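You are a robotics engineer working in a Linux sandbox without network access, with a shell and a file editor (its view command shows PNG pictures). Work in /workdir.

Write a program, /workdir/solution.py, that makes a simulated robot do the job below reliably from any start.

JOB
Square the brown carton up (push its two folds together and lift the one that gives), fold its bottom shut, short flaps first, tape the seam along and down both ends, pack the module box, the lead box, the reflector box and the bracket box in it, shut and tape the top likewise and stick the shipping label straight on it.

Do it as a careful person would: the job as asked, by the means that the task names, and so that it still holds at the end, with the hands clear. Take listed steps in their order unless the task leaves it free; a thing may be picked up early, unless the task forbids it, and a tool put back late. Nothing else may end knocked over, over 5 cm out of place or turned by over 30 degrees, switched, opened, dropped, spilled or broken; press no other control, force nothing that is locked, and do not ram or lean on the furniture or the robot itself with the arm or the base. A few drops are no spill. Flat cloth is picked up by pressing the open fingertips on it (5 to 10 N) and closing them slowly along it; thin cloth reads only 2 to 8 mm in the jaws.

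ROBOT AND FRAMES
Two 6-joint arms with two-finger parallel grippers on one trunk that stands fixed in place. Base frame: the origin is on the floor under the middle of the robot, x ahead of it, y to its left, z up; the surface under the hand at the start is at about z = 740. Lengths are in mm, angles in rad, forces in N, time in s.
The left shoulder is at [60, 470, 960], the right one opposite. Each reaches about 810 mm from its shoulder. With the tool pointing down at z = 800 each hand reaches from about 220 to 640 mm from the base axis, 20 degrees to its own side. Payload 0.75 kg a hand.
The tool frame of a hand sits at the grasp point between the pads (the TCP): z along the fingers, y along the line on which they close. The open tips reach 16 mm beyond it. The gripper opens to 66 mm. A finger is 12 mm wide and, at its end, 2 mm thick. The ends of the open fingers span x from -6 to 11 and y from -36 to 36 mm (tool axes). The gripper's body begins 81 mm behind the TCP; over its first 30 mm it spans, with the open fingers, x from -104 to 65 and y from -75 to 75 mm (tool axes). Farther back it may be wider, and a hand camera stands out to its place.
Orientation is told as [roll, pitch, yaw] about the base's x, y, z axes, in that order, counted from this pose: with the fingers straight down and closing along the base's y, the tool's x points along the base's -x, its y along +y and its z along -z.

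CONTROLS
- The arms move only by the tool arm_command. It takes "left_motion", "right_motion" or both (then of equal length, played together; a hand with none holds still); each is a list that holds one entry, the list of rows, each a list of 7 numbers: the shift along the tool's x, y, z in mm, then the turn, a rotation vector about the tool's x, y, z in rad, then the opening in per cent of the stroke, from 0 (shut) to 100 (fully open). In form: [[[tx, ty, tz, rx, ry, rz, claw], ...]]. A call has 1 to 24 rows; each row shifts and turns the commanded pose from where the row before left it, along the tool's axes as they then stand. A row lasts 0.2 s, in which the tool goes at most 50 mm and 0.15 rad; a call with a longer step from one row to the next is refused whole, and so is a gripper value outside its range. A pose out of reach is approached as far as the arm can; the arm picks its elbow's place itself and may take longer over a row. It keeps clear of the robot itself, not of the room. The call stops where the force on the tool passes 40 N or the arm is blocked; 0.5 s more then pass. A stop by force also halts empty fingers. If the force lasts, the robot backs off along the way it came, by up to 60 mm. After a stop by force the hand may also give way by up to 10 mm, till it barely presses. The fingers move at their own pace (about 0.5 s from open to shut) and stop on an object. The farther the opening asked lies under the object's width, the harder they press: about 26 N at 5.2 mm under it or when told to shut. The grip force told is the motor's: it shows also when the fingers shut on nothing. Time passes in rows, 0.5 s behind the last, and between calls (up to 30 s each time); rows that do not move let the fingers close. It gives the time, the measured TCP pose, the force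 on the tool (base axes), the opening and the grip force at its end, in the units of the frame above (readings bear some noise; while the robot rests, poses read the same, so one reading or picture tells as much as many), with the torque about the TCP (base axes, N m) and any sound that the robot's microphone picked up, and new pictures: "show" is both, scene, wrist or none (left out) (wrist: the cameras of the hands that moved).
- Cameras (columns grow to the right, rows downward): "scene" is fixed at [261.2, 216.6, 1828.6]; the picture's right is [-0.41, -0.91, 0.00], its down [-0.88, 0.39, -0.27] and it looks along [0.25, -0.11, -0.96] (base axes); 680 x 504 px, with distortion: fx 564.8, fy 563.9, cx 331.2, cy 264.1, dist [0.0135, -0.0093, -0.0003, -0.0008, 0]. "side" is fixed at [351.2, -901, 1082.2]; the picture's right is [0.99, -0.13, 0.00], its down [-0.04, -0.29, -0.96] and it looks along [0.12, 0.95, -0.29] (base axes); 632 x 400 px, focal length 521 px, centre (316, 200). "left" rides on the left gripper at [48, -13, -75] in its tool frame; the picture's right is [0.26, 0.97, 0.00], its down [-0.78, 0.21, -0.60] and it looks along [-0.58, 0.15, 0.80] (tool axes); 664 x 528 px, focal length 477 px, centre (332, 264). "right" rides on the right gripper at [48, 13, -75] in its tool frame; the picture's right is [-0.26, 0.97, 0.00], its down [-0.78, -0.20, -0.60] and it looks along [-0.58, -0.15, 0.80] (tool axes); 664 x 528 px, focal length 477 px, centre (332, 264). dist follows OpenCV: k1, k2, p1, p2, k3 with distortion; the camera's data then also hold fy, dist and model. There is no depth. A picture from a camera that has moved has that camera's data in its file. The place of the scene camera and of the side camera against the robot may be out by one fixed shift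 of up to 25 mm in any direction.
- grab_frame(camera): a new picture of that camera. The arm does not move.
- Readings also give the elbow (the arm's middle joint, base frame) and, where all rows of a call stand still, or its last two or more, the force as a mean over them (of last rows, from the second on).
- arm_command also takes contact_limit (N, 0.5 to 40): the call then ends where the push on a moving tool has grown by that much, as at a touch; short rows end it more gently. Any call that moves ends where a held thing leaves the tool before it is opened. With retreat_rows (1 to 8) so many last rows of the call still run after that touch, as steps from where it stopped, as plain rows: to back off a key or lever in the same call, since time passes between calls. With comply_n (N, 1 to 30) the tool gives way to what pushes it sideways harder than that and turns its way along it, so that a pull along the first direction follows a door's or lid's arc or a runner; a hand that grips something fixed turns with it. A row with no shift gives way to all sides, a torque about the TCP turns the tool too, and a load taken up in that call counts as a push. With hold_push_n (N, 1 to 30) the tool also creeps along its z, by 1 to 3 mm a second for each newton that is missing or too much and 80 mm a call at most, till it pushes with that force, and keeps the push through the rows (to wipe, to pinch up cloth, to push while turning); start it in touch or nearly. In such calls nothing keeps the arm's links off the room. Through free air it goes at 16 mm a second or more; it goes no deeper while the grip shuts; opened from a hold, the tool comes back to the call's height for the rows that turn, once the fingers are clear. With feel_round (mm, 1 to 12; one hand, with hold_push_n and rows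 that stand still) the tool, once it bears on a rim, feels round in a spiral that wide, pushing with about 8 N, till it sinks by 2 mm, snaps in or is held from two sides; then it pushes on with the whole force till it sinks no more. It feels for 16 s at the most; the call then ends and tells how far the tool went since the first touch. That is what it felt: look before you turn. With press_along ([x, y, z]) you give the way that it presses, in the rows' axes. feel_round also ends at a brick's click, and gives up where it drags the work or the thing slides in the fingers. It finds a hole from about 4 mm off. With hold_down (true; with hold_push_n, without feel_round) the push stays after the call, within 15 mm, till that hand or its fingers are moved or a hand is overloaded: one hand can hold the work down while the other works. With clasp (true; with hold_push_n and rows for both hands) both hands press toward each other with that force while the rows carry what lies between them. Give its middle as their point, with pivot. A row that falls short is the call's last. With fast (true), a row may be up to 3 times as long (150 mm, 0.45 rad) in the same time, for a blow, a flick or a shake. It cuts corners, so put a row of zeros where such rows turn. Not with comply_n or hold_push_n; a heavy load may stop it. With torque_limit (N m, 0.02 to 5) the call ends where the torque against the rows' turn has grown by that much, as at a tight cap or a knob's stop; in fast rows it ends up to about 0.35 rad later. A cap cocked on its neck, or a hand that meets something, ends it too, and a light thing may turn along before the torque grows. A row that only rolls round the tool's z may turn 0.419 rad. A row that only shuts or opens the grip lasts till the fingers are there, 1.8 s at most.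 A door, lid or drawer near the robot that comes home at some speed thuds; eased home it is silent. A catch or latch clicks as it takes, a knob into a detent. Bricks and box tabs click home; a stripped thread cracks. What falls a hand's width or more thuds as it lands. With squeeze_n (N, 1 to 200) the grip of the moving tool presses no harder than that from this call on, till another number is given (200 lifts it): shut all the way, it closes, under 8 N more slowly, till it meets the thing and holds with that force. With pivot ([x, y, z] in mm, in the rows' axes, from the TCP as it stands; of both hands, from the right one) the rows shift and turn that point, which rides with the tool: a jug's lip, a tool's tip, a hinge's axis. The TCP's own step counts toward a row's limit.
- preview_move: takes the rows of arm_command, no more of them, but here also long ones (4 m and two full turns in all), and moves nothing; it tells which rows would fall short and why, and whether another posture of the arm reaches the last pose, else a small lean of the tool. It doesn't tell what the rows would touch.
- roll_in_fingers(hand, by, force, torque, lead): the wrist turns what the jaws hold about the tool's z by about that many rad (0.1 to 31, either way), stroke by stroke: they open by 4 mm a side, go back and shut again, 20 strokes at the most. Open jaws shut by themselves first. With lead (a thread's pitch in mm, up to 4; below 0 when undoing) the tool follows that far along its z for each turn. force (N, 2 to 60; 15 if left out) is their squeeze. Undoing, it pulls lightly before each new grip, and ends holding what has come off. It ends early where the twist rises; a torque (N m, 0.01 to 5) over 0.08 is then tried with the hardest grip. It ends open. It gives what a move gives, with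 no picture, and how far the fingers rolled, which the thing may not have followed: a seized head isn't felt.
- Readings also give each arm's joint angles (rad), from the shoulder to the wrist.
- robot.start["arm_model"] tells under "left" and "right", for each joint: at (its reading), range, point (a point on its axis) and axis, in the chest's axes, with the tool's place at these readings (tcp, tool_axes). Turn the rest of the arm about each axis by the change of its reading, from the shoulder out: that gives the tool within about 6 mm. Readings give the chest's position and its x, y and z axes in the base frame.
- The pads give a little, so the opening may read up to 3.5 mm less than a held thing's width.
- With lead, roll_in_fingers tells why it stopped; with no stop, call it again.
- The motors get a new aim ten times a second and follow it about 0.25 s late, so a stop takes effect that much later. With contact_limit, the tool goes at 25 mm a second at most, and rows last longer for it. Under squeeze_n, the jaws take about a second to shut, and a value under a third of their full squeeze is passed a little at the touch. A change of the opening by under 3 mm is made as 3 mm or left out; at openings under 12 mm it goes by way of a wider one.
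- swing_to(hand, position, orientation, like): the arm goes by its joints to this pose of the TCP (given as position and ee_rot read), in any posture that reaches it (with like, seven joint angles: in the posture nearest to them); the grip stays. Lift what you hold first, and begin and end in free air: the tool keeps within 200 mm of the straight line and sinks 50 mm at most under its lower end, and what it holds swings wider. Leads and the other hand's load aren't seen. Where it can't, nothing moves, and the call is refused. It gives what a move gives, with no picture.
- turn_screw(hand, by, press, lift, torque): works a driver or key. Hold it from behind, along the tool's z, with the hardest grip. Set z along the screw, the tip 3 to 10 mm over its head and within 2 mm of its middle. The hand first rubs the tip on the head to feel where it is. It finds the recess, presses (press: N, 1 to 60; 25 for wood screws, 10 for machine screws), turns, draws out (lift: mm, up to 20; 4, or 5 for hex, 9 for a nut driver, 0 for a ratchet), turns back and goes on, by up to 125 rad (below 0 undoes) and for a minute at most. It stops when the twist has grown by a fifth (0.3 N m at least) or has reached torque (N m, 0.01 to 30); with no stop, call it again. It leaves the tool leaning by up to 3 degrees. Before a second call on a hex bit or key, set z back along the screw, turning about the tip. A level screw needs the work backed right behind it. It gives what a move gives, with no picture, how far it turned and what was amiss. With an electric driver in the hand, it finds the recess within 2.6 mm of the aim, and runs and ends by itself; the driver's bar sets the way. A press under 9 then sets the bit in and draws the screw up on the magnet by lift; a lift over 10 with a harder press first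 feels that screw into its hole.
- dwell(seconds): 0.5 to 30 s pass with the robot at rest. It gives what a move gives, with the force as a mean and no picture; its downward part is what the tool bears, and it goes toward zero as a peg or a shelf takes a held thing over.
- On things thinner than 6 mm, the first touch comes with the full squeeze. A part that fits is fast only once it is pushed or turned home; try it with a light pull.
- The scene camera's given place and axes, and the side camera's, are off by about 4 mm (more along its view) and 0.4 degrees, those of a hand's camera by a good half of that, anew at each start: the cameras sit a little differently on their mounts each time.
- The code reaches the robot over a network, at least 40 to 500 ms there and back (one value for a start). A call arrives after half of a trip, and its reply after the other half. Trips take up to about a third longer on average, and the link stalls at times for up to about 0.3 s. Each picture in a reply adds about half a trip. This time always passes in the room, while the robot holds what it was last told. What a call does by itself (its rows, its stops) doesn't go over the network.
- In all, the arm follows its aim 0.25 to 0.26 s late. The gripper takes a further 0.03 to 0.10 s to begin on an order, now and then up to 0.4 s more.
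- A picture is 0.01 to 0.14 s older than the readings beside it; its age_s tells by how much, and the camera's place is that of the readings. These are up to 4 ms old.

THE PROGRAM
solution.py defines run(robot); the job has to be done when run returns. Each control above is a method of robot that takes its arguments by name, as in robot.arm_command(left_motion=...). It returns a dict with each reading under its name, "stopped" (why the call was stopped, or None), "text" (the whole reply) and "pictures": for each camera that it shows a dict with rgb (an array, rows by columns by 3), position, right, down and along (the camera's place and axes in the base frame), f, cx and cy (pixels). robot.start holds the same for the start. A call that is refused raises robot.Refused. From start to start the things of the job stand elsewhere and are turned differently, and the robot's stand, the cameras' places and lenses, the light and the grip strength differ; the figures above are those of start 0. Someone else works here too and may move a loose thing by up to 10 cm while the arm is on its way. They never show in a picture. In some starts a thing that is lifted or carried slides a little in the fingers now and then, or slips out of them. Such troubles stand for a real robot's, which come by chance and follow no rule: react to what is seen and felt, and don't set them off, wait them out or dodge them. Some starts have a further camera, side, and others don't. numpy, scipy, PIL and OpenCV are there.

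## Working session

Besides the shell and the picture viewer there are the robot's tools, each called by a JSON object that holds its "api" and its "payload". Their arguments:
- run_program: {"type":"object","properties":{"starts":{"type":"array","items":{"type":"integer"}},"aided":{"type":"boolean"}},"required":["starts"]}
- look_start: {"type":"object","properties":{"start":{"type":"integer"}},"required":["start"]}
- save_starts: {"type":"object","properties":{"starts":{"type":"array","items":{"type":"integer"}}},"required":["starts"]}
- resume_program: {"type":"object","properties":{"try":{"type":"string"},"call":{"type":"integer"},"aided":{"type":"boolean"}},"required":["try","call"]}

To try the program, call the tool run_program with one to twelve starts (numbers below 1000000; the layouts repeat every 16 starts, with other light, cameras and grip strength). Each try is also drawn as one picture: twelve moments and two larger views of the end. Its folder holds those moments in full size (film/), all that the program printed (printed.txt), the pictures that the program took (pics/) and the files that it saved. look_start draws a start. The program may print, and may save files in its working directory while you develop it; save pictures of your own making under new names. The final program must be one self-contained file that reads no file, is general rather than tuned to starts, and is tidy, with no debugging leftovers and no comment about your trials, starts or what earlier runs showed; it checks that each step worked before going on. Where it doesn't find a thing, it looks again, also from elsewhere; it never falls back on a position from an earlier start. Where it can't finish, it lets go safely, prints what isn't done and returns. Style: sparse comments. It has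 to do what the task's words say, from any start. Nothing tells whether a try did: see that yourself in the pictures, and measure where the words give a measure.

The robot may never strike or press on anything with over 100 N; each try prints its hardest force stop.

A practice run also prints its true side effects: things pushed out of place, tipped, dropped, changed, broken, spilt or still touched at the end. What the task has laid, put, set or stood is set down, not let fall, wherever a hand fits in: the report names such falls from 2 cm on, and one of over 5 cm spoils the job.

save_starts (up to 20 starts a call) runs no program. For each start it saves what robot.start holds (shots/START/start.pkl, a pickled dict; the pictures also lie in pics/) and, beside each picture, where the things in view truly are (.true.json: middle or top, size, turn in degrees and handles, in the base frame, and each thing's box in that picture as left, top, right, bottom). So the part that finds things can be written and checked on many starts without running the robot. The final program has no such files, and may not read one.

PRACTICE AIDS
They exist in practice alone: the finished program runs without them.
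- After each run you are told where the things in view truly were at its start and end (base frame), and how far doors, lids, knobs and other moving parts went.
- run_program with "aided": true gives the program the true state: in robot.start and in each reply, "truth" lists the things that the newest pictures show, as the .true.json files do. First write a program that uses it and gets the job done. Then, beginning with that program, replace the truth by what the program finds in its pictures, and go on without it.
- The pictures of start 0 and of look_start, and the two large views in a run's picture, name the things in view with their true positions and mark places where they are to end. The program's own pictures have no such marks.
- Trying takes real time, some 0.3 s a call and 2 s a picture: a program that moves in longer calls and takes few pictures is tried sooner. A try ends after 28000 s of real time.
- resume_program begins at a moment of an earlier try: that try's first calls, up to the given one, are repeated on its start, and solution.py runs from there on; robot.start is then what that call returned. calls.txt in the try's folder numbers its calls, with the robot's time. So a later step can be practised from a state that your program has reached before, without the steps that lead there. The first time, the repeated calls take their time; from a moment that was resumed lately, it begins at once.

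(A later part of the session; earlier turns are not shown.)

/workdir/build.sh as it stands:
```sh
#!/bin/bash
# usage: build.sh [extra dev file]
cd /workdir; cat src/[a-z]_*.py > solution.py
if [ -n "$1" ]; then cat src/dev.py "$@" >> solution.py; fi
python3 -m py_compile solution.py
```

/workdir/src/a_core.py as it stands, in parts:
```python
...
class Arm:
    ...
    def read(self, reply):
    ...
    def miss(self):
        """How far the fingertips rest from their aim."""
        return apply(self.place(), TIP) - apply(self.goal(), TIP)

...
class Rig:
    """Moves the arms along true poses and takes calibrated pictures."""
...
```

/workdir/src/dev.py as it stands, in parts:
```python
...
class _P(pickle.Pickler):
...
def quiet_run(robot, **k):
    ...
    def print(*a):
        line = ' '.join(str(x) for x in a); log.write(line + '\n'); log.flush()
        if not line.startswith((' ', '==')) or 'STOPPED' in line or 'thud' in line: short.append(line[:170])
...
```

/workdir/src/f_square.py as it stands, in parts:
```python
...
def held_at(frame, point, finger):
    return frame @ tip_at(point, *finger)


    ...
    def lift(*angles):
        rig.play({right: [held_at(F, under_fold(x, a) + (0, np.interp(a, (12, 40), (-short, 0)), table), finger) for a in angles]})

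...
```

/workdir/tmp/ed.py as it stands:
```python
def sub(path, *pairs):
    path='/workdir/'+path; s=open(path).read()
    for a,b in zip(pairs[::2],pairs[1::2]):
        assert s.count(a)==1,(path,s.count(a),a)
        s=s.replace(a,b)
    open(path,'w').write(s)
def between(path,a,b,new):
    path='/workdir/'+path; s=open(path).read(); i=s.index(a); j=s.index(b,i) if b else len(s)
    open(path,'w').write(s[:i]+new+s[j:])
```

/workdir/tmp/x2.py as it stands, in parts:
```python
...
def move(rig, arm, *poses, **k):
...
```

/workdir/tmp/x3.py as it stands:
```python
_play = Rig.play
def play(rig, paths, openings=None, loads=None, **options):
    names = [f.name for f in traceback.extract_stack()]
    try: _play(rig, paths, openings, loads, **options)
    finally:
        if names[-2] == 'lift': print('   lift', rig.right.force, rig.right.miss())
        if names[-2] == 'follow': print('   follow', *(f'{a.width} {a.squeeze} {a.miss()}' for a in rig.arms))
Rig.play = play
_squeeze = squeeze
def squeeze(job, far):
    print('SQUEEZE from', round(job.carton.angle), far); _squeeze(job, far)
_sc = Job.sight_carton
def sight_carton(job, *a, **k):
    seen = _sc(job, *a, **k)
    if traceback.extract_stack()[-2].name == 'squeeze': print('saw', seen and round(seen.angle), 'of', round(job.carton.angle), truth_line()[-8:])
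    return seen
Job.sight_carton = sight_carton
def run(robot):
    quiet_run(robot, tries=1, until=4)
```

```bash
cd /workdir; for s in 103 104 87 88 102 99; do echo == $s; grep "   lift" runs/124_start$s/log.txt | sed 's/   lift//' | tr -s ' ' | tr '\n' '|'; echo; done; grep -E "follow|saw|SQUEEZE" runs/124_start87/log.txt | head -12;  grep -E "follow|saw|SQUEEZE" runs/124_start102/log.txt | head -12
```

```text
== 103
 [-11.5 -17.2 21.3] [ 0.8 -3. -0.2]| [-14.2 -19.4 23.2] [ 0.7 -4. -0.3]| [-14.1 -20.4 25.1] [ 0.7 -4.9 -0.3]| [-16.5 -23.4 26.7] [ 0.5 -5.8 -0.3]| [-4.8 -6.9 11.5] [0. 0. 0.]|
== 104
 [-12.2 -12.5 18.4] [ 1.2 -2.9 0. ]| [-13.8 -14.2 21. ] [ 1.3 -3.8 -0.1]| [-15.2 -16.8 23.3] [ 1.4 -4.7 -0.1]| [-15.6 -17.8 25.1] [ 1.6 -5.5 0.1]| [-17.8 -21. 26.4] [ 1.7 -6.5 -0. ]| [ 5.2 -4.3 -7.9] [-0.2 -3.7 -1.8]| [-1.5 -6.3 -6.2] [ 0.6 -3.5 -2. ]| [ 6.1 4.3 -3.9] [-1. 0.4 -1.3]| [-0.2 0.9 2.8] [-0.6 0.8 0.4]|
== 87
 [-5. -5. 5.1] [1. 0.3 0.3]| [-5.1 -4.6 4.2] [1.3 1.2 0.8]| [-4.1 -4.1 3.8] [1.4 0.7 0.9]| [-3.8 -3.5 4. ] [0.9 0.5 0.5]| [-4.8 -7. 6.3] [ 0.7 -0.3 0.3]| [ -7.8 -10.3 10.9] [ 0.9 -1.2 0.3]| [ -8.2 -11.7 12.1] [ 0.8 -2.1 0.1]| [-11. -15.1 16.3] [ 0.9 -3. -0.2]| [-1. -6. -7.3] [-0.4 -3.3 -4.1]| [ 0.9 -3.8 -6.2] [-0.1 -2.9 -4.2]| [ 5.4 6.2 -3.4] [-0.2 -0.3 -1.7]| [-0.4 1.6 1.8] [-0.5 0.2 0.4]|
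== 88
 [-4.3 -1.3 2.2] [2.2 1.1 0.4]| [-3.8 -1.9 2.7] [2.3 0.2 0.4]| [-5.7 -3.4 6.1] [2.8 0.4 0.1]| [-6.8 -5.6 9.3] [ 2.9 -0.6 -0.1]| [-6. -8.2 10.6] [ 3. -1.5 -0.1]| [ -8.7 -10.6 16.1] [ 3.1 -2.6 0. ]| [ 6.2 -2.5 -8.6] [-0.5 -2.1 -1. ]| [-0.8 -2.7 -7.4] [ 0.9 -1.9 -1.1]| [ 5.9 3.5 -3.6] [-0.8 -1.4 -3. ]| [0.9 1.1 3.6] [-0.6 -0.3 -0.9]|
== 102
 [-5.5 -2.7 4.6] [2.2 1. 0.4]| [-4.8 -3.1 3.1] [2.4 1.7 0.9]| [-3.7 -2.9 3.3] [1.7 1.7 1.1]| [-4.6 -3.2 3.2] [1.7 1.1 0.7]| [-4.7 -3. 3.9] [2.1 0.9 1. ]| [-3.7 -2.9 3.5] [1.5 1.1 1.1]| [-4.3 -2.7 4.3] [1.2 0.6 0.7]| [-6. -5.6 5.5] [1.6 0.4 0.7]| [-5.8 -6.4 7.3] [ 1.8 -0.4 0.5]| [-6.6 -9.1 9.3] [ 2.1 -1.1 0.5]| [-6.9 -8.9 8.6] [ 2.3 -1.7 0.6]| [ -6.4 -10.4 10.4] [ 2.6 -2.4 0.7]| [ -9.5 -12.2 10.2] [ 2.8 -3.1 0.8]| [ 1.2 -4.5 -7. ] [ 0.5 -2.4 -2.7]| [-0.8 -3.9 -5.5] [ 0.8 -2.8 -3.7]| [ 5.2 5.9 -3.4] [-1.3 0.4 -0.9]| [0.5 0.4 3.1] [-1.2 1.8 -0.5]|
== 99
 [-3.8 -6.6 3.6] [-0.2 0.4 0.4]| [-4.6 -7.3 4.6] [-0.2 0.4 -0.1]| [-4.5 -5.7 3.7] [-0.8 0.7 -0.1]| [-4. -5.9 4.4] [-1.2 0.2 -0.1]| [-3.6 -6. 4.4] [-0.5 0.7 0.2]| [-5. -8.5 6.1] [-0.7 0. -0.2]| [-5.3 -6.3 4.6] [-0.5 0.6 -0.3]| [-4.2 -6.2 2.6] [-0.3 0. -0.2]| [-6.5 -9.6 4.9] [ 0.1 -0.4 -0.4]| [ -7.5 -11.3 8.5] [ 0.2 -1.2 -0.4]| [ -8.4 -14.2 8.7] [ 0.3 -1.8 -0.5]| [ -8.2 -16. 8.8] [ 0.3 -2.6 -0.5]| [ -9.6 -17.8 10.5] [ 0.4 -3.5 -0.6]| [-0.3 -4.2 -5.4] [ 1. -3.2 -5.2]| [-1.2 -2. -6.4] [ 0.4 -1.9 -5. ]| [ 6.7 9.7 -2.3] [ 0.5 0.5 -2.6]| [ 3.2 4.8 -4.4] [-0. -0.1 0.7]|
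SQUEEZE from 49 126.5
   follow 15.6 0.4 [ 0.8 -0.1  1.2] 15.6 0.0 [-0.2 -0.5 -0.5]
   follow 16.1 1.6 [2.2 1.8 1. ] 16.1 1.7 [ 2.  -2.4  0.7]
   follow 17.0 4.6 [2.3 1.9 1. ] 17.0 4.5 [ 3.1 -3.8  1.3]
saw 64 of 71 ] th 66 
   follow 19.1 1.2 [ 1.  -0.   0.8] 20.2 1.1 [ 0.2 -1.7  0.5]
   follow 23.9 0.8 [ 1.4  1.1 -0.1] 23.2 0.4 [ 0.9 -1.   2. ]
saw 90 of 93 ] th 92 
   follow 30.8 2.9 [ 0.7  0.6 -0.3] 32.0 1.5 [ 0.9 -1.9  0.7]
   follow 40.7 2.0 [1.3 2.2 0.1] 40.5 1.8 [ 1.7 -3.5  0.5]
   follow 40.2 1.1 [0.5 1.5 0.1] 40.5 1.8 [ 0.7 -2.6  0.5]
   follow 40.0 0.0 [-0.4 -0.5  1.4] 40.0 0.1 [-0.5 -0.6  1. ]
SQUEEZE from 50 126.5
   follow 15.5 0.0 [ 0.5  0.1 -0.1] 16.2 0.1 [-0.  -0.5 -0.3]
   follow 16.0 1.0 [ 0.6  0.4 -0.1] 16.6 1.3 [ 2.5 -3.1  0.2]
   follow 17.0 3.1 [1.7 0.4 0.1] 17.8 4.1 [ 2.2 -1.6  0.6]
saw 66 of 72 ] th 68 
   follow 21.4 3.0 [2.3 0.9 0.3] 19.7 1.2 [ 1.6 -2.   0.4]
   follow 22.1 0.8 [ 1.2  1.2 -0.2] 24.4 0.8 [ 2.6 -2.6  1. ]
saw 90 of 94 ] th 92 
   follow 30.7 0.5 [ 0.6  0.8 -0.3] 31.9 1.1 [ 1.5 -3.4 -0.2]
   follow 38.9 2.5 [ 1.6  1.9 -0.1] 41.4 3.3 [ 2.8 -3.  -0.2]
   follow 38.2 1.4 [ 1.2  1.6 -0. ] 40.7 1.3 [ 1.5 -2.4 -0. ]
   follow 41.2 0.1 [-0.6 -0.6  1. ] 40.1 0.0 [-0.3 -0.2 -0.3]
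```

```bash
cd /workdir; cat > tmp/p5.py <<'E'
exec(open('tmp/ed.py').read())
between('src/f_square.py', '    rig.move(right, held_at(F, (x, -266, table + 0.5), finger)', '    lift(*range(3, 13))', '''    table += 0.5
    rig.move(right, held_at(F, (x, -267, table + 1), finger), step=2)
    # The finger creeps under the fold till it is wedged; if it is held up sooner, it drags on the table.
    for short in range(15, -1, -1):
        lift(2)
        if np.linalg.norm(right.force) > 20:
            if short < 9:
                break
            table += 0.8
''')
E
python3 tmp/p5.py; sed -i 's/quiet_run(robot, tries=1, until=4)/quiet_run(robot, tries=1, until=2)/' tmp/x3.py; ./build.sh tmp/x3.py
```

```text
(no output)
```

{"api": "run_program", "payload": {"starts": [103,104,119,120]}}

```text
start 103: the program ran to its end; ended at 171 s after 130 calls; force stops 0; side effects: none; picture: runs/125_start103/film.png
truly, at the start (base frame, mm): module box middle [347.0, 305.0, 758.0], turned -90.0 degrees; brown carton inside top [347.0, -2.0, 818.0], turned -75.0 degrees; lead box middle [455.0, 212.0, 755.0], turned -175.0 degrees; reflector box middle [412.0, 449.0, 751.0], turned 27.0 degrees; bracket box middle [306.0, -480.0, 756.0], turned -87.0 degrees; shipping label middle [574.0, 325.0, 815.0], turned -119.0 degrees; brown carton front bottom flap middle [304.0, -13.0, 742.0], turned to 0.0 degrees (shut 90.0, open 0.0); brown carton back bottom flap middle [344.0, -158.0, 751.0], turned to 0.0 degrees (shut 90.0, open 0.0); brown carton left bottom flap middle [298.0, 21.0, 748.0], turned to 0.0 degrees (shut 90.0, open 0.0); label feeder middle [596.0, 312.0, 777.0], turned -119.0 degrees; brown carton right bottom flap middle [357.0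, -191.0, 744.0], turned to -0.0 degrees (shut 90.0, open 0.0); brown carton left wall middle [380.0, 44.0, 748.0], turned to 2.0 degrees (shut 90.0, open 0.0); brown carton back wall middle [429.0, -135.0, 751.0], turned to 178.0 degrees (shut 90.0, open 0.0); brown carton right wall middle [439.0, -169.0, 744.0], turned to 2.0 degrees (shut 90.0, open 0.0); brown carton left top flap middle [462.0, 66.0, 748.0], turned to 0.0 degrees (shut 90.0, open 0.0); brown carton front top flap middle [475.0, 34.0, 742.0], turned to 0.0 degrees (shut 90.0, open 0.0)
truly, at the end (base frame, mm): brown carton middle [483.0, 42.0, 742.0], turned -101.0 degrees; module box middle [347.0, 305.0, 758.0], turned -90.0 degrees; brown carton inside top [439.0, 51.0, 819.0], turned -101.0 degrees; lead box middle [455.0, 212.0, 755.0], turned -175.0 degrees; reflector box middle [412.0, 449.0, 751.0], turned 27.0 degrees; bracket box middle [306.0, -480.0, 756.0], turned -87.0 degrees; shipping label middle [574.0, 325.0, 815.0], turned -119.0 degrees
truly, parts that move: brown carton front bottom flap turns from 90 (shut) to 0 (open) degrees: 0 at the start, -0.7 to 0.1 on the way, -0.1 at the end; brown carton back bottom flap turns from 90 (shut) to 0 (open) degrees: 0 at the start, -1.4 to 0 on the way, -1.3 at the end; brown carton left bottom flap turns from 90 (shut) to 0 (open) degrees: 0 at the start, 0 to 0.5 on the way, 0.5 at the end; brown carton right bottom flap turns from 90 (shut) to 0 (open) degrees: -0 at the start, -0 to 7.2 on the way, 1.4 at the end; brown carton left wall turns from 90 (shut) to 0 (open) degrees: 2 at the start, 2 to 78.1 on the way, 43.3 at the end; brown carton back wall turns from 90 (shut) to 0 (open) degrees: 178 at the start, 101.9 to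 178 on the way, 136.7 at the end; brown carton right wall turns from 90 (shut) to 0 (open) degrees: 2 at the start, 2 to 78.1 on the way, 43.3 at the end; brown carton left top flap turns from 90 (shut) to 0 (open) degrees: 0 at the start, 0 to 0 on the way, 0 at the end

start 104: the program ran to its end; ended at 181 s after 133 calls; force stops 0; side effects: none; picture: runs/125_start104/film.png
truly, at the start (base frame, mm): brown carton middle [475.0, -45.0, 742.0], turned -90.0 degrees; module box middle [356.0, 291.0, 758.0], turned 65.0 degrees; brown carton inside top [430.0, -45.0, 818.0], turned -90.0 degrees; lead box middle [506.0, 115.0, 755.0], turned 91.0 degrees; reflector box middle [483.0, 235.0, 751.0], turned -49.0 degrees; bracket box middle [482.0, -531.0, 756.0], turned 168.0 degrees; shipping label middle [605.0, 170.0, 815.0], turned -90.0 degrees; brown carton left bottom flap middle [390.0, -10.0, 748.0], turned to 0.0 degrees (shut 90.0, open 0.0); brown carton back bottom flap middle [386.0, -195.0, 751.0], turned to 0.0 degrees (shut 90.0, open 0.0); brown carton left wall middle [475.0, -10.0, 748.0], turned to 2.0 degrees (shut 90.0, open 0.0); brown carton right bottom flap middle [390.0, -230.0, 744.0], turned to -0.0 degrees (shut 90.0, open 0.0); brown carton back wall middle [475.0, -195.0, 751.0], turned to 178.0 degrees (shut 90.0, open 0.0); brown carton front bottom flap middle [386.0, -45.0, 742.0], turned to 0.0 degrees (shut 90.0, open 0.0); brown carton right wall middle [475.0, -230.0, 744.0], turned to 2.0 degrees (shut 90.0, open 0.0); label feeder middle [631.0, 170.0, 777.0], turned -90.0 degrees; brown carton left top flap middle [560.0, -10.0, 748.0], turned to 0.0 degrees (shut 90.0, open 0.0)
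truly, at the end (base frame, mm): brown carton middle [472.0, -57.0, 742.0], turned -91.0 degrees; module box middle [356.0, 291.0, 758.0], turned 65.0 degrees; brown carton inside top [428.0, -56.0, 819.0], turned -91.0 degrees; lead box middle [506.0, 115.0, 755.0], turned 91.0 degrees; reflector box middle [483.0, 235.0, 751.0], turned -49.0 degrees; bracket box middle [482.0, -531.0, 756.0], turned 168.0 degrees; shipping label middle [605.0, 170.0, 815.0], turned -90.0 degrees; sensor housing middle [415.0, 875.0, 751.0], turned -96.0 degrees; sensor housing middle [475.0, 800.0, 751.0], turned -80.0 degrees
truly, parts that move: brown carton left bottom flap turns from 90 (shut) to 0 (open) degrees: 0 at the start, 0 to 0.4 on the way, 0.4 at the end; brown carton back bottom flap turns from 90 (shut) to 0 (open) degrees: 0 at the start, -1.3 to 0 on the way, -1.3 at the end; brown carton left wall turns from 90 (shut) to 0 (open) degrees: 2 at the start, 2 to 78.1 on the way, 43.3 at the end; brown carton right bottom flap turns from 90 (shut) to 0 (open) degrees: -0 at the start, -0 to 7 on the way, 1.4 at the end; brown carton back wall turns from 90 (shut) to 0 (open) degrees: 178 at the start, 101.9 to 178 on the way, 136.7 at the end; brown carton front bottom flap turns from 90 (shut) to 0 (open) degrees: 0 at the start, -0.5 to 0.1 on the way, -0.1 at the end; brown carton right wall turns from 90 (shut) to 0 (open) degrees: 2 at the start, 2 to 78.1 on the way, 43.3 at the end; brown carton left top flap turns from 90 (shut) to 0 (open) degrees: 0 at the start, 0 to 0 on the way, 0 at the end

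start 119: the program ran to its end; ended at 188 s after 133 calls; force stops 0; side effects: none; picture: runs/125_start119/film.png
truly, at the start (base frame, mm): brown carton middle [390.0, 10.0, 742.0], turned -75.0 degrees; module box middle [347.0, 305.0, 758.0], turned -90.0 degrees; brown carton inside top [347.0, -2.0, 818.0], turned -75.0 degrees; lead box middle [455.0, 212.0, 755.0], turned -175.0 degrees; reflector box middle [412.0, 449.0, 751.0], turned 27.0 degrees; bracket box middle [306.0, -480.0, 756.0], turned -87.0 degrees; shipping label middle [574.0, 325.0, 815.0], turned -119.0 degrees; brown carton back bottom flap middle [344.0, -158.0, 751.0], turned to 0.0 degrees (shut 90.0, open 0.0); brown carton back wall middle [429.0, -135.0, 751.0], turned to 178.0 degrees (shut 90.0, open 0.0); brown carton front bottom flap middle [304.0, -13.0, 742.0], turned to 0.0 degrees (shut 90.0, open 0.0); brown carton left bottom flap middle [298.0, 21.0, 748.0], turned to 0.0 degrees (shut 90.0, open 0.0); brown carton left wall middle [380.0, 44.0, 748.0], turned to 2.0 degrees (shut 90.0, open 0.0); brown carton back top flap middle [515.0, -111.0, 751.0], turned to 0.0 degrees (shut 90.0, open 0.0); label feeder middle [596.0, 312.0, 777.0], turned -119.0 degrees; brown carton front top flap middle [475.0, 34.0, 742.0], turned to 0.0 degrees (shut 90.0, open 0.0); brown carton left top flap middle [462.0, 66.0, 748.0], turned to 0.0 degrees (shut 90.0, open 0.0)
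truly, at the end (base frame, mm): brown carton middle [482.0, 42.0, 742.0], turned -101.0 degrees; module box middle [347.0, 305.0, 758.0], turned -90.0 degrees; brown carton inside top [438.0, 50.0, 819.0], turned -101.0 degrees; lead box middle [455.0, 212.0, 755.0], turned -175.0 degrees; reflector box middle [412.0, 449.0, 751.0], turned 27.0 degrees; bracket box middle [306.0, -480.0, 756.0], turned -87.0 degrees; shipping label middle [574.0, 325.0, 815.0], turned -119.0 degrees
truly, parts that move: brown carton back bottom flap turns from 90 (shut) to 0 (open) degrees: 0 at the start, -1.5 to 0 on the way, -1.3 at the end; brown carton back wall turns from 90 (shut) to 0 (open) degrees: 178 at the start, 102.8 to 178 on the way, 137.7 at the end; brown carton front bottom flap turns from 90 (shut) to 0 (open) degrees: 0 at the start, -0.7 to 0.1 on the way, -0.1 at the end; brown carton left bottom flap turns from 90 (shut) to 0 (open) degrees: 0 at the start, 0 to 0.4 on the way, 0.4 at the end; brown carton left wall turns from 90 (shut) to 0 (open) degrees: 2 at the start, 2 to 77.2 on the way, 42.3 at the end; brown carton back top flap turns from 90 (shut) to 0 (open) degrees: 0 at the start, 0 to 0 on the way, 0 at the end; brown carton front top flap turns from 90 (shut) to 0 (open) degrees: 0 at the start, 0 to 0.2 on the way, 0.2 at the end; brown carton left top flap turns from 90 (shut) to 0 (open) degrees: 0 at the start, 0 to 0 on the way, 0 at the end

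start 120: the program ran to its end; ended at 174 s after 125 calls; force stops 0; side effects: none; picture: runs/125_start120/film.png
truly, at the start (base frame, mm): brown carton middle [475.0, -45.0, 742.0], turned -90.0 degrees; module box middle [356.0, 291.0, 758.0], turned 65.0 degrees; brown carton inside top [430.0, -45.0, 818.0], turned -90.0 degrees; lead box middle [506.0, 115.0, 755.0], turned 91.0 degrees; reflector box middle [483.0, 235.0, 751.0], turned -49.0 degrees; bracket box middle [482.0, -531.0, 756.0], turned 168.0 degrees; shipping label middle [605.0, 170.0, 815.0], turned -90.0 degrees; brown carton back bottom flap middle [386.0, -195.0, 751.0], turned to 0.0 degrees (shut 90.0, open 0.0); brown carton front bottom flap middle [386.0, -45.0, 742.0], turned to 0.0 degrees (shut 90.0, open 0.0); brown carton left bottom flap middle [390.0, -10.0, 748.0], turned to 0.0 degrees (shut 90.0, open 0.0); brown carton back wall middle [475.0, -195.0, 751.0], turned to 178.0 degrees (shut 90.0, open 0.0); brown carton left wall middle [475.0, -10.0, 748.0], turned to 2.0 degrees (shut 90.0, open 0.0); label feeder middle [631.0, 170.0, 777.0], turned -90.0 degrees; brown carton left top flap middle [560.0, -10.0, 748.0], turned to 0.0 degrees (shut 90.0, open 0.0); brown carton back top flap middle [564.0, -195.0, 751.0], turned to 0.0 degrees (shut 90.0, open 0.0); brown carton front top flap middle [564.0, -45.0, 742.0], turned to 0.0 degrees (shut 90.0, open 0.0)
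truly, at the end (base frame, mm): brown carton middle [479.0, -48.0, 742.0], turned -98.0 degrees; module box middle [356.0, 291.0, 758.0], turned 65.0 degrees; brown carton inside top [435.0, -42.0, 818.0], turned -98.0 degrees; lead box middle [506.0, 115.0, 755.0], turned 91.0 degrees; reflector box middle [483.0, 235.0, 751.0], turned -49.0 degrees; bracket box middle [482.0, -531.0, 756.0], turned 168.0 degrees; shipping label middle [605.0, 170.0, 815.0], turned -90.0 degrees; brown carton right bottom flap middle [370.0, -220.0, 745.0], turned to 0.9 degrees (shut 90.0, open 0.0); brown carton back bottom flap middle [371.0, -185.0, 751.0], turned to -0.6 degrees (shut 90.0, open 0.0); brown carton right wall middle [454.0, -232.0, 744.0], turned to 2.0 degrees (shut 90.0, open 0.0); brown carton front bottom flap middle [391.0, -36.0, 742.0], turned to 0.5 degrees (shut 90.0, open 0.0); brown carton left bottom flap middle [399.0, -2.0, 748.0], turned to -0.1 degrees (shut 90.0, open 0.0); brown carton back wall middle [459.0, -197.0, 751.0], turned to 178.0 degrees (shut 90.0, open 0.0); red tape gun middle [504.0, -410.0, 769.0], turned 0.0 degrees; brown carton right top flap middle [539.0, -243.0, 745.0], turned to 0.4 degrees (shut 90.0, open 0.0); brown carton left wall middle [483.0, -13.0, 748.0], turned to 2.0 degrees (shut 90.0, open 0.0)
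truly, parts that move: brown carton back bottom flap turns from 90 (shut) to 0 (open) degrees: 0 at the start, -0.7 to 0 on the way, -0.6 at the end; brown carton front bottom flap turns from 90 (shut) to 0 (open) degrees: 0 at the start, -1.4 to 0.5 on the way, 0.5 at the end; brown carton left bottom flap turns from 90 (shut) to 0 (open) degrees: 0 at the start, -0.1 to 0 on the way, -0.1 at the end; brown carton back wall turns from 90 (shut) to 0 (open) degrees: 178 at the start, 168.8 to 178 on the way, 178 at the end; brown carton left wall turns from 90 (shut) to 0 (open) degrees: 2 at the start, 2 to 11.2 on the way, 2 at the end; brown carton left top flap turns from 90 (shut) to 0 (open) degrees: 0 at the start, 0 to 0 on the way, 0 at the end; brown carton back top flap turns from 90 (shut) to 0 (open) degrees: 0 at the start, 0 to 0 on the way, 0 at the end; brown carton front top flap turns from 90 (shut) to 0 (open) degrees: 0 at the start, 0 to 0.5 on the way, 0.5 at the end
open flat: the fold has not given
GAVE UP Failed('the fold has not given') ['open_flat:1855', 'lift_fold:1842']
end [125]
```

```bash
cd /workdir; for s in 103 104 119 120; do echo == $s; grep "   lift" runs/125_start$s/log.txt | sed 's/   lift//' | tr -s ' ' | tr '\n' '|'; echo; done; grep -v "   lift" runs/125_start120/log.txt | cut -c1-200; ls runs/125_start120/pics | tail -12
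```

```text
== 103
 [-4.6 -4.7 4.4] [1.3 1. 0.9]| [-4. -5. 4.] [1. 0.8 0.8]| [-4.5 -3.8 4.6] [1.6 1.2 1.4]| [-4.1 -3.7 3.9] [1.6 0.4 1.4]| [-3.9 -4.4 3.3] [0.8 1. 1.3]| [-4.4 -5.1 3.8] [0.9 0.8 0.4]| [-4.6 -5. 3.7] [0.8 0.2 0.3]| [-4.2 -5.7 4.1] [ 0.6 -0.7 -0.4]| [ -6.3 -11.5 9.4] [ 0.7 -1.7 -0.5]| [ -9.3 -13.8 13.7] [ 0.6 -2.5 -0.6]| [-1.2 -3.5 -7.4] [-0.9 -2.1 -2.6]| [-0.8 -6.2 -5.9] [-0.2 -4.4 -4.7]| [ 6.9 6.1 -3.7] [ 0.1 -0.6 -2.3]| [0. 0.7 1.4] [ 0.2 -0.3 0.9]|
== 104
 [-4.3 -1.5 4.8] [-0.4 -0.5 0. ]| [-4.3 -1.6 5.1] [1. 0.4 0.7]| [-5.2 -2. 4.4] [ 1.6 -0.3 0.8]| [-4.8 -2.3 3.2] [1.6 0.4 0.8]| [-4. -2.6 3.1] [1.4 0.8 0.8]| [-4.4 -2.3 3.9] [ 1.6 -0.1 0.8]| [-4.5 -3.9 3.8] [ 1.9 -0.8 0.6]| [-4.3 -3.5 3.5] [ 2. -1.2 -0. ]| [-2.5 -6.4 3. ] [ 2.1 -1.9 -0.2]| [ -7. -10.3 8.5] [ 2.3 -2.8 -0.4]| [ -8.4 -12.2 12.1] [ 2.5 -3.7 -0.5]| [-11. -13. 13.8] [ 2.8 -4.7 -0.5]| [ 6. -3.6 -7.7] [-0.7 -3.6 -1.9]| [-2.5 -7.2 -5.6] [-1.3 -3.7 -3. ]| [ 6.1 4.7 -3. ] [-1.1 0.5 -1.4]| [0.5 2. 3. ] [-0.2 0.3 1.5]|
== 119
 [-3.8 -3.5 3.5] [1.2 0.6 1. ]| [-3.9 -4.6 4.3] [1.6 0.5 0.8]| [-4. -3.9 3.6] [1.5 0.5 0.7]| [-4. -4.4 3.8] [1.1 0.9 0.9]| [-4.6 -3.7 3.1] [1. 1.6 0.5]| [-4.5 -4.3 3.3] [1.3 0.9 0.6]| [-3.3 -4. 3.6] [0.6 0.8 0.4]| [-4. -4.5 3.5] [0.7 1.5 0.7]| [-4.1 -4. 3.1] [1.1 0.7 0.8]| [-3.9 -4.6 3.8] [ 0.9 -0.1 0.7]| [-4.5 -5.2 4.7] [ 0.6 -0.6 0.4]| [-5.6 -6.1 2.9] [ 0.6 -1.2 0.1]| [-4.6 -6.8 5.4] [ 0.5 -1.8 -0.4]| [-7.3 -8.9 8.4] [ 0.6 -2.5 -0.4]| [ -9.6 -11. 9.1] [ 0.6 -3.2 -0.4]| [ -9.7 -15.6 13.6] [ 0.7 -4.2 -0.4]| [-1.9 -5.7 -7. ] [-1.2 -3.3 -3.8]| [ 1. -2.8 -5. ] [ 0.1 -1.8 -3.3]| [ 5.2 5.4 -4.4] [ 0. -1.9 -1.6]| [0.5 1.1 1.2] [-0.4 -0.7 -0.7]|
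== 120
 [-4.1 -2. 4. ] [1.9 1.5 2.1]| [-4.8 -2.2 3.8] [3. 1.7 1.5]| [-4.6 -2.3 4. ] [3.2 0.8 1.6]| [-4.4 -1.9 4.3] [3.3 1.5 1.6]| [-5. -1.9 3.1] [2.7 1.5 0.7]| [-5. -0.7 3.2] [2. 0.6 0.4]| [-4.1 -2.4 3.4] [2.5 0.1 0.2]| [-3.1 -3.1 2.8] [ 2.5 -0.4 -0.3]| [-5.3 -7. 7. ] [ 2.7 -1.1 -0.3]| [-4.5 -6.9 6.1] [ 2.8 -2. -0.4]| [ -6.7 -10.4 10. ] [ 2.8 -3.1 -0.5]| [-6. -9.4 10.3] [ 2.9 -3.8 -0.5]| [ -7.8 -13.8 14. ] [ 3. -4.5 -0.7]| [ 6.5 0.4 -8.8] [-1.2 -1.3 -0.1]| [-0.2 -0.9 -6.9] [ 0.6 -1. 0.2]| [-4. -1.8 4.4] [ 5.7 -0.1 1.7]|
== ck_00_calibrate: call 55 t 76 cpu 4
  survey [57] [474. -43.] az 0 lying th 2 short 0 long 0 tape gun [ 504.7 -405.    -0.6] label [603.4 171.2   0.3] module box [354.7 291.9  65.6] lead box [505.9 118.4 -90. ] reflector box [482.6 237.
== ck_01_take_stock: call 57 t 76 cpu 5
  survey [58] [474. -43.] az 0 lying th 2 short 0 long 0
  survey [59] [474. -43.] az 0 lying th 2 short 0 long 0
  glance [67]
  glance [89]
open flat: the fold has not given
    misses left [-0.7  2.6 -2.8] F [0.8, 2.0, -5.0] w 0.0 right [ 2.5 -0.1  1. ] F [1.7, -0.5, -4.4] w 66.0
GAVE UP Failed('the fold has not given') ['open_flat:1855', 'lift_fold:1842']
== ck_failed: call 123 t 174 cpu 10
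end [125]
080_scene.json
080_scene.png
099_left.json
099_left.png
106_scene.json
106_scene.png
140_right.json
140_right.png
146_scene.json
146_scene.png
147_side.json
147_side.png
```

View /workdir/runs/125_start120/film.png

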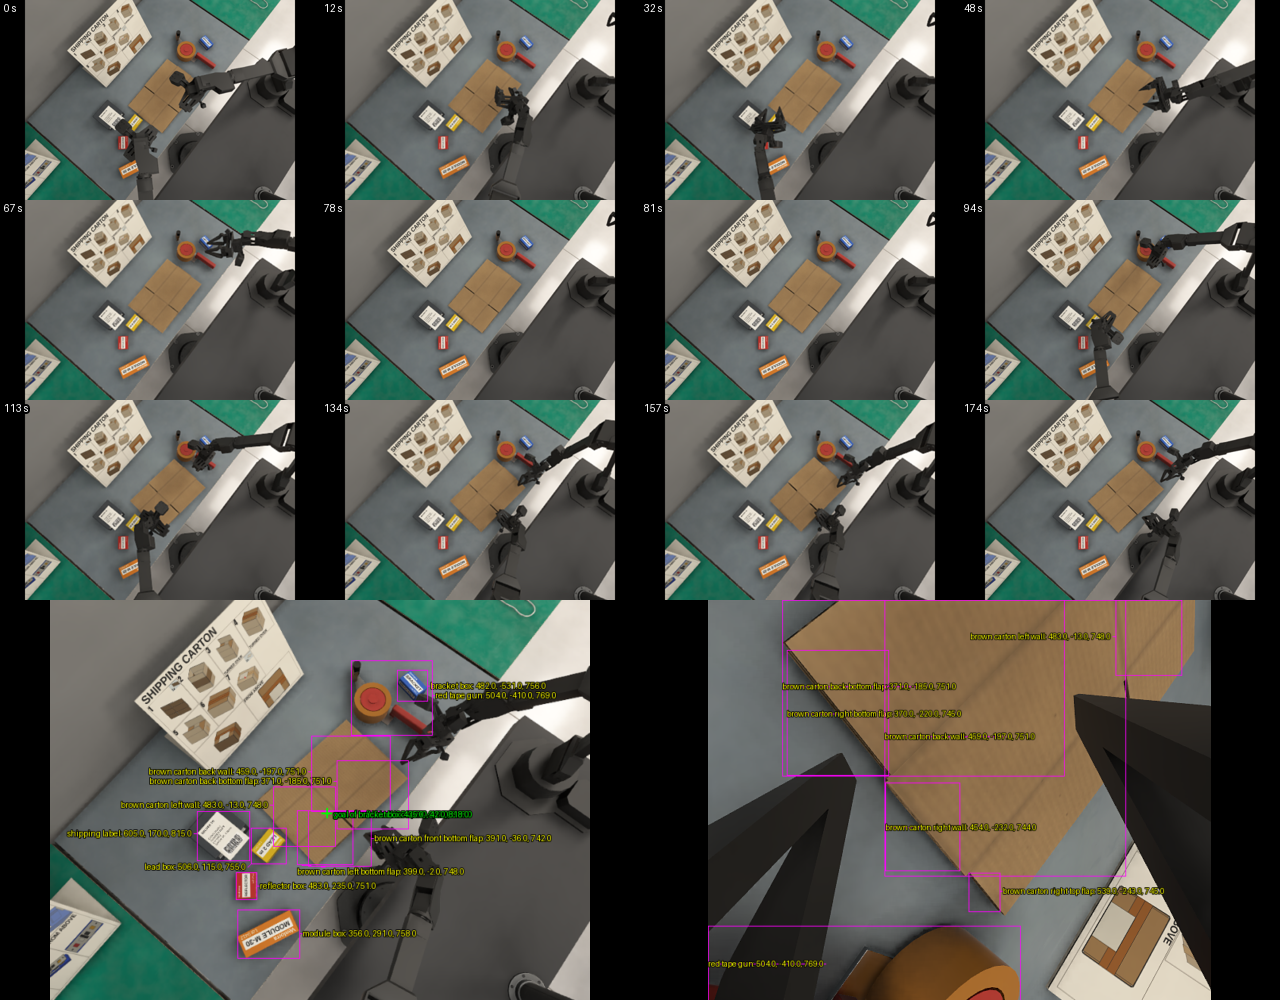

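```bash
cd /workdir; cat tmp/full.py; (timeout 280 python3 tmp/dry.py 10 7 8 3 5 0 2>&1 | tail -20)
```

```text
def run(robot): quiet_run(robot, tries=3)
   (slide gun) [ 440. -420.    0.]
   (slide gun) [ 413. -384.   -3.]
10 ok 604 calls [399. -10.] az -36 103 th 90 short 88 long 90 {'mod': array([ 0., 44.]), 'lea': array([  0., -36.]), 'ref': array([  0., -30.]), 'bra': array([  0., -30.])}
7 ok 532 calls [381. -10.] az -28 103 th 90 short 88 long 90 {'mod': array([ 0., 44.]), 'lea': array([  0., -36.]), 'ref': array([  0., -30.]), 'bra': array([  0., -30.])}
   (draw near) lead box
   (aside) lead box [418. 400.  91.]
8 ok 631 calls [391. -10.] az -36 103 th 90 short 88 long 90 {'mod': array([ 0., 44.]), 'lea': array([  0., -36.]), 'ref': array([  0., -30.]), 'bra': array([  0., -30.])}
3 ok 566 calls [363.  14.] az -28 103 th 90 short 88 long 90 {'mod': array([ 0., 44.]), 'lea': array([  0., -36.]), 'ref': array([  0., -30.]), 'bra': array([  0., -30.])}
   (aside) lead box [480. 560. -24.]
   (draw near) reflector box
5 ok 604 calls [363.  14.] az -28 103 th 90 short 88 long 90 {'mod': array([ 0., 44.]), 'lea': array([  0., -36.]), 'ref': array([  0., -30.]), 'bra': array([  0., -30.])}
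   (slide gun) [ 500. -300.    0.]
   (slide gun) [ 470. -245.   14.]
0 ok 585 calls [387. -10.] az -36 103 th 90 short 88 long 90 {'mod': array([ 0., 44.]), 'lea': array([  0., -36.]), 'ref': array([  0., -30.]), 'bra': array([  0., -30.])}
```

```bash
cd /workdir; cat > tmp/full.py <<'E'
_play = Rig.play
def play(rig, paths, openings=None, loads=None, **options):
    names = [f.name for f in traceback.extract_stack()]
    try: _play(rig, paths, openings, loads, **options)
    finally:
        if names[-2] == 'lift': print('   lift', rig.right.force, rig.right.miss(), 'L', rig.left.miss())
        if names[-2] == 'follow': print('   follow', *(f'{a.width} {a.squeeze} {a.miss()}' for a in rig.arms))
Rig.play = play
def run(robot): quiet_run(robot, tries=4)
E
./build.sh tmp/full.py; cp -r src old/src_0115
```

```text
(no output)
```

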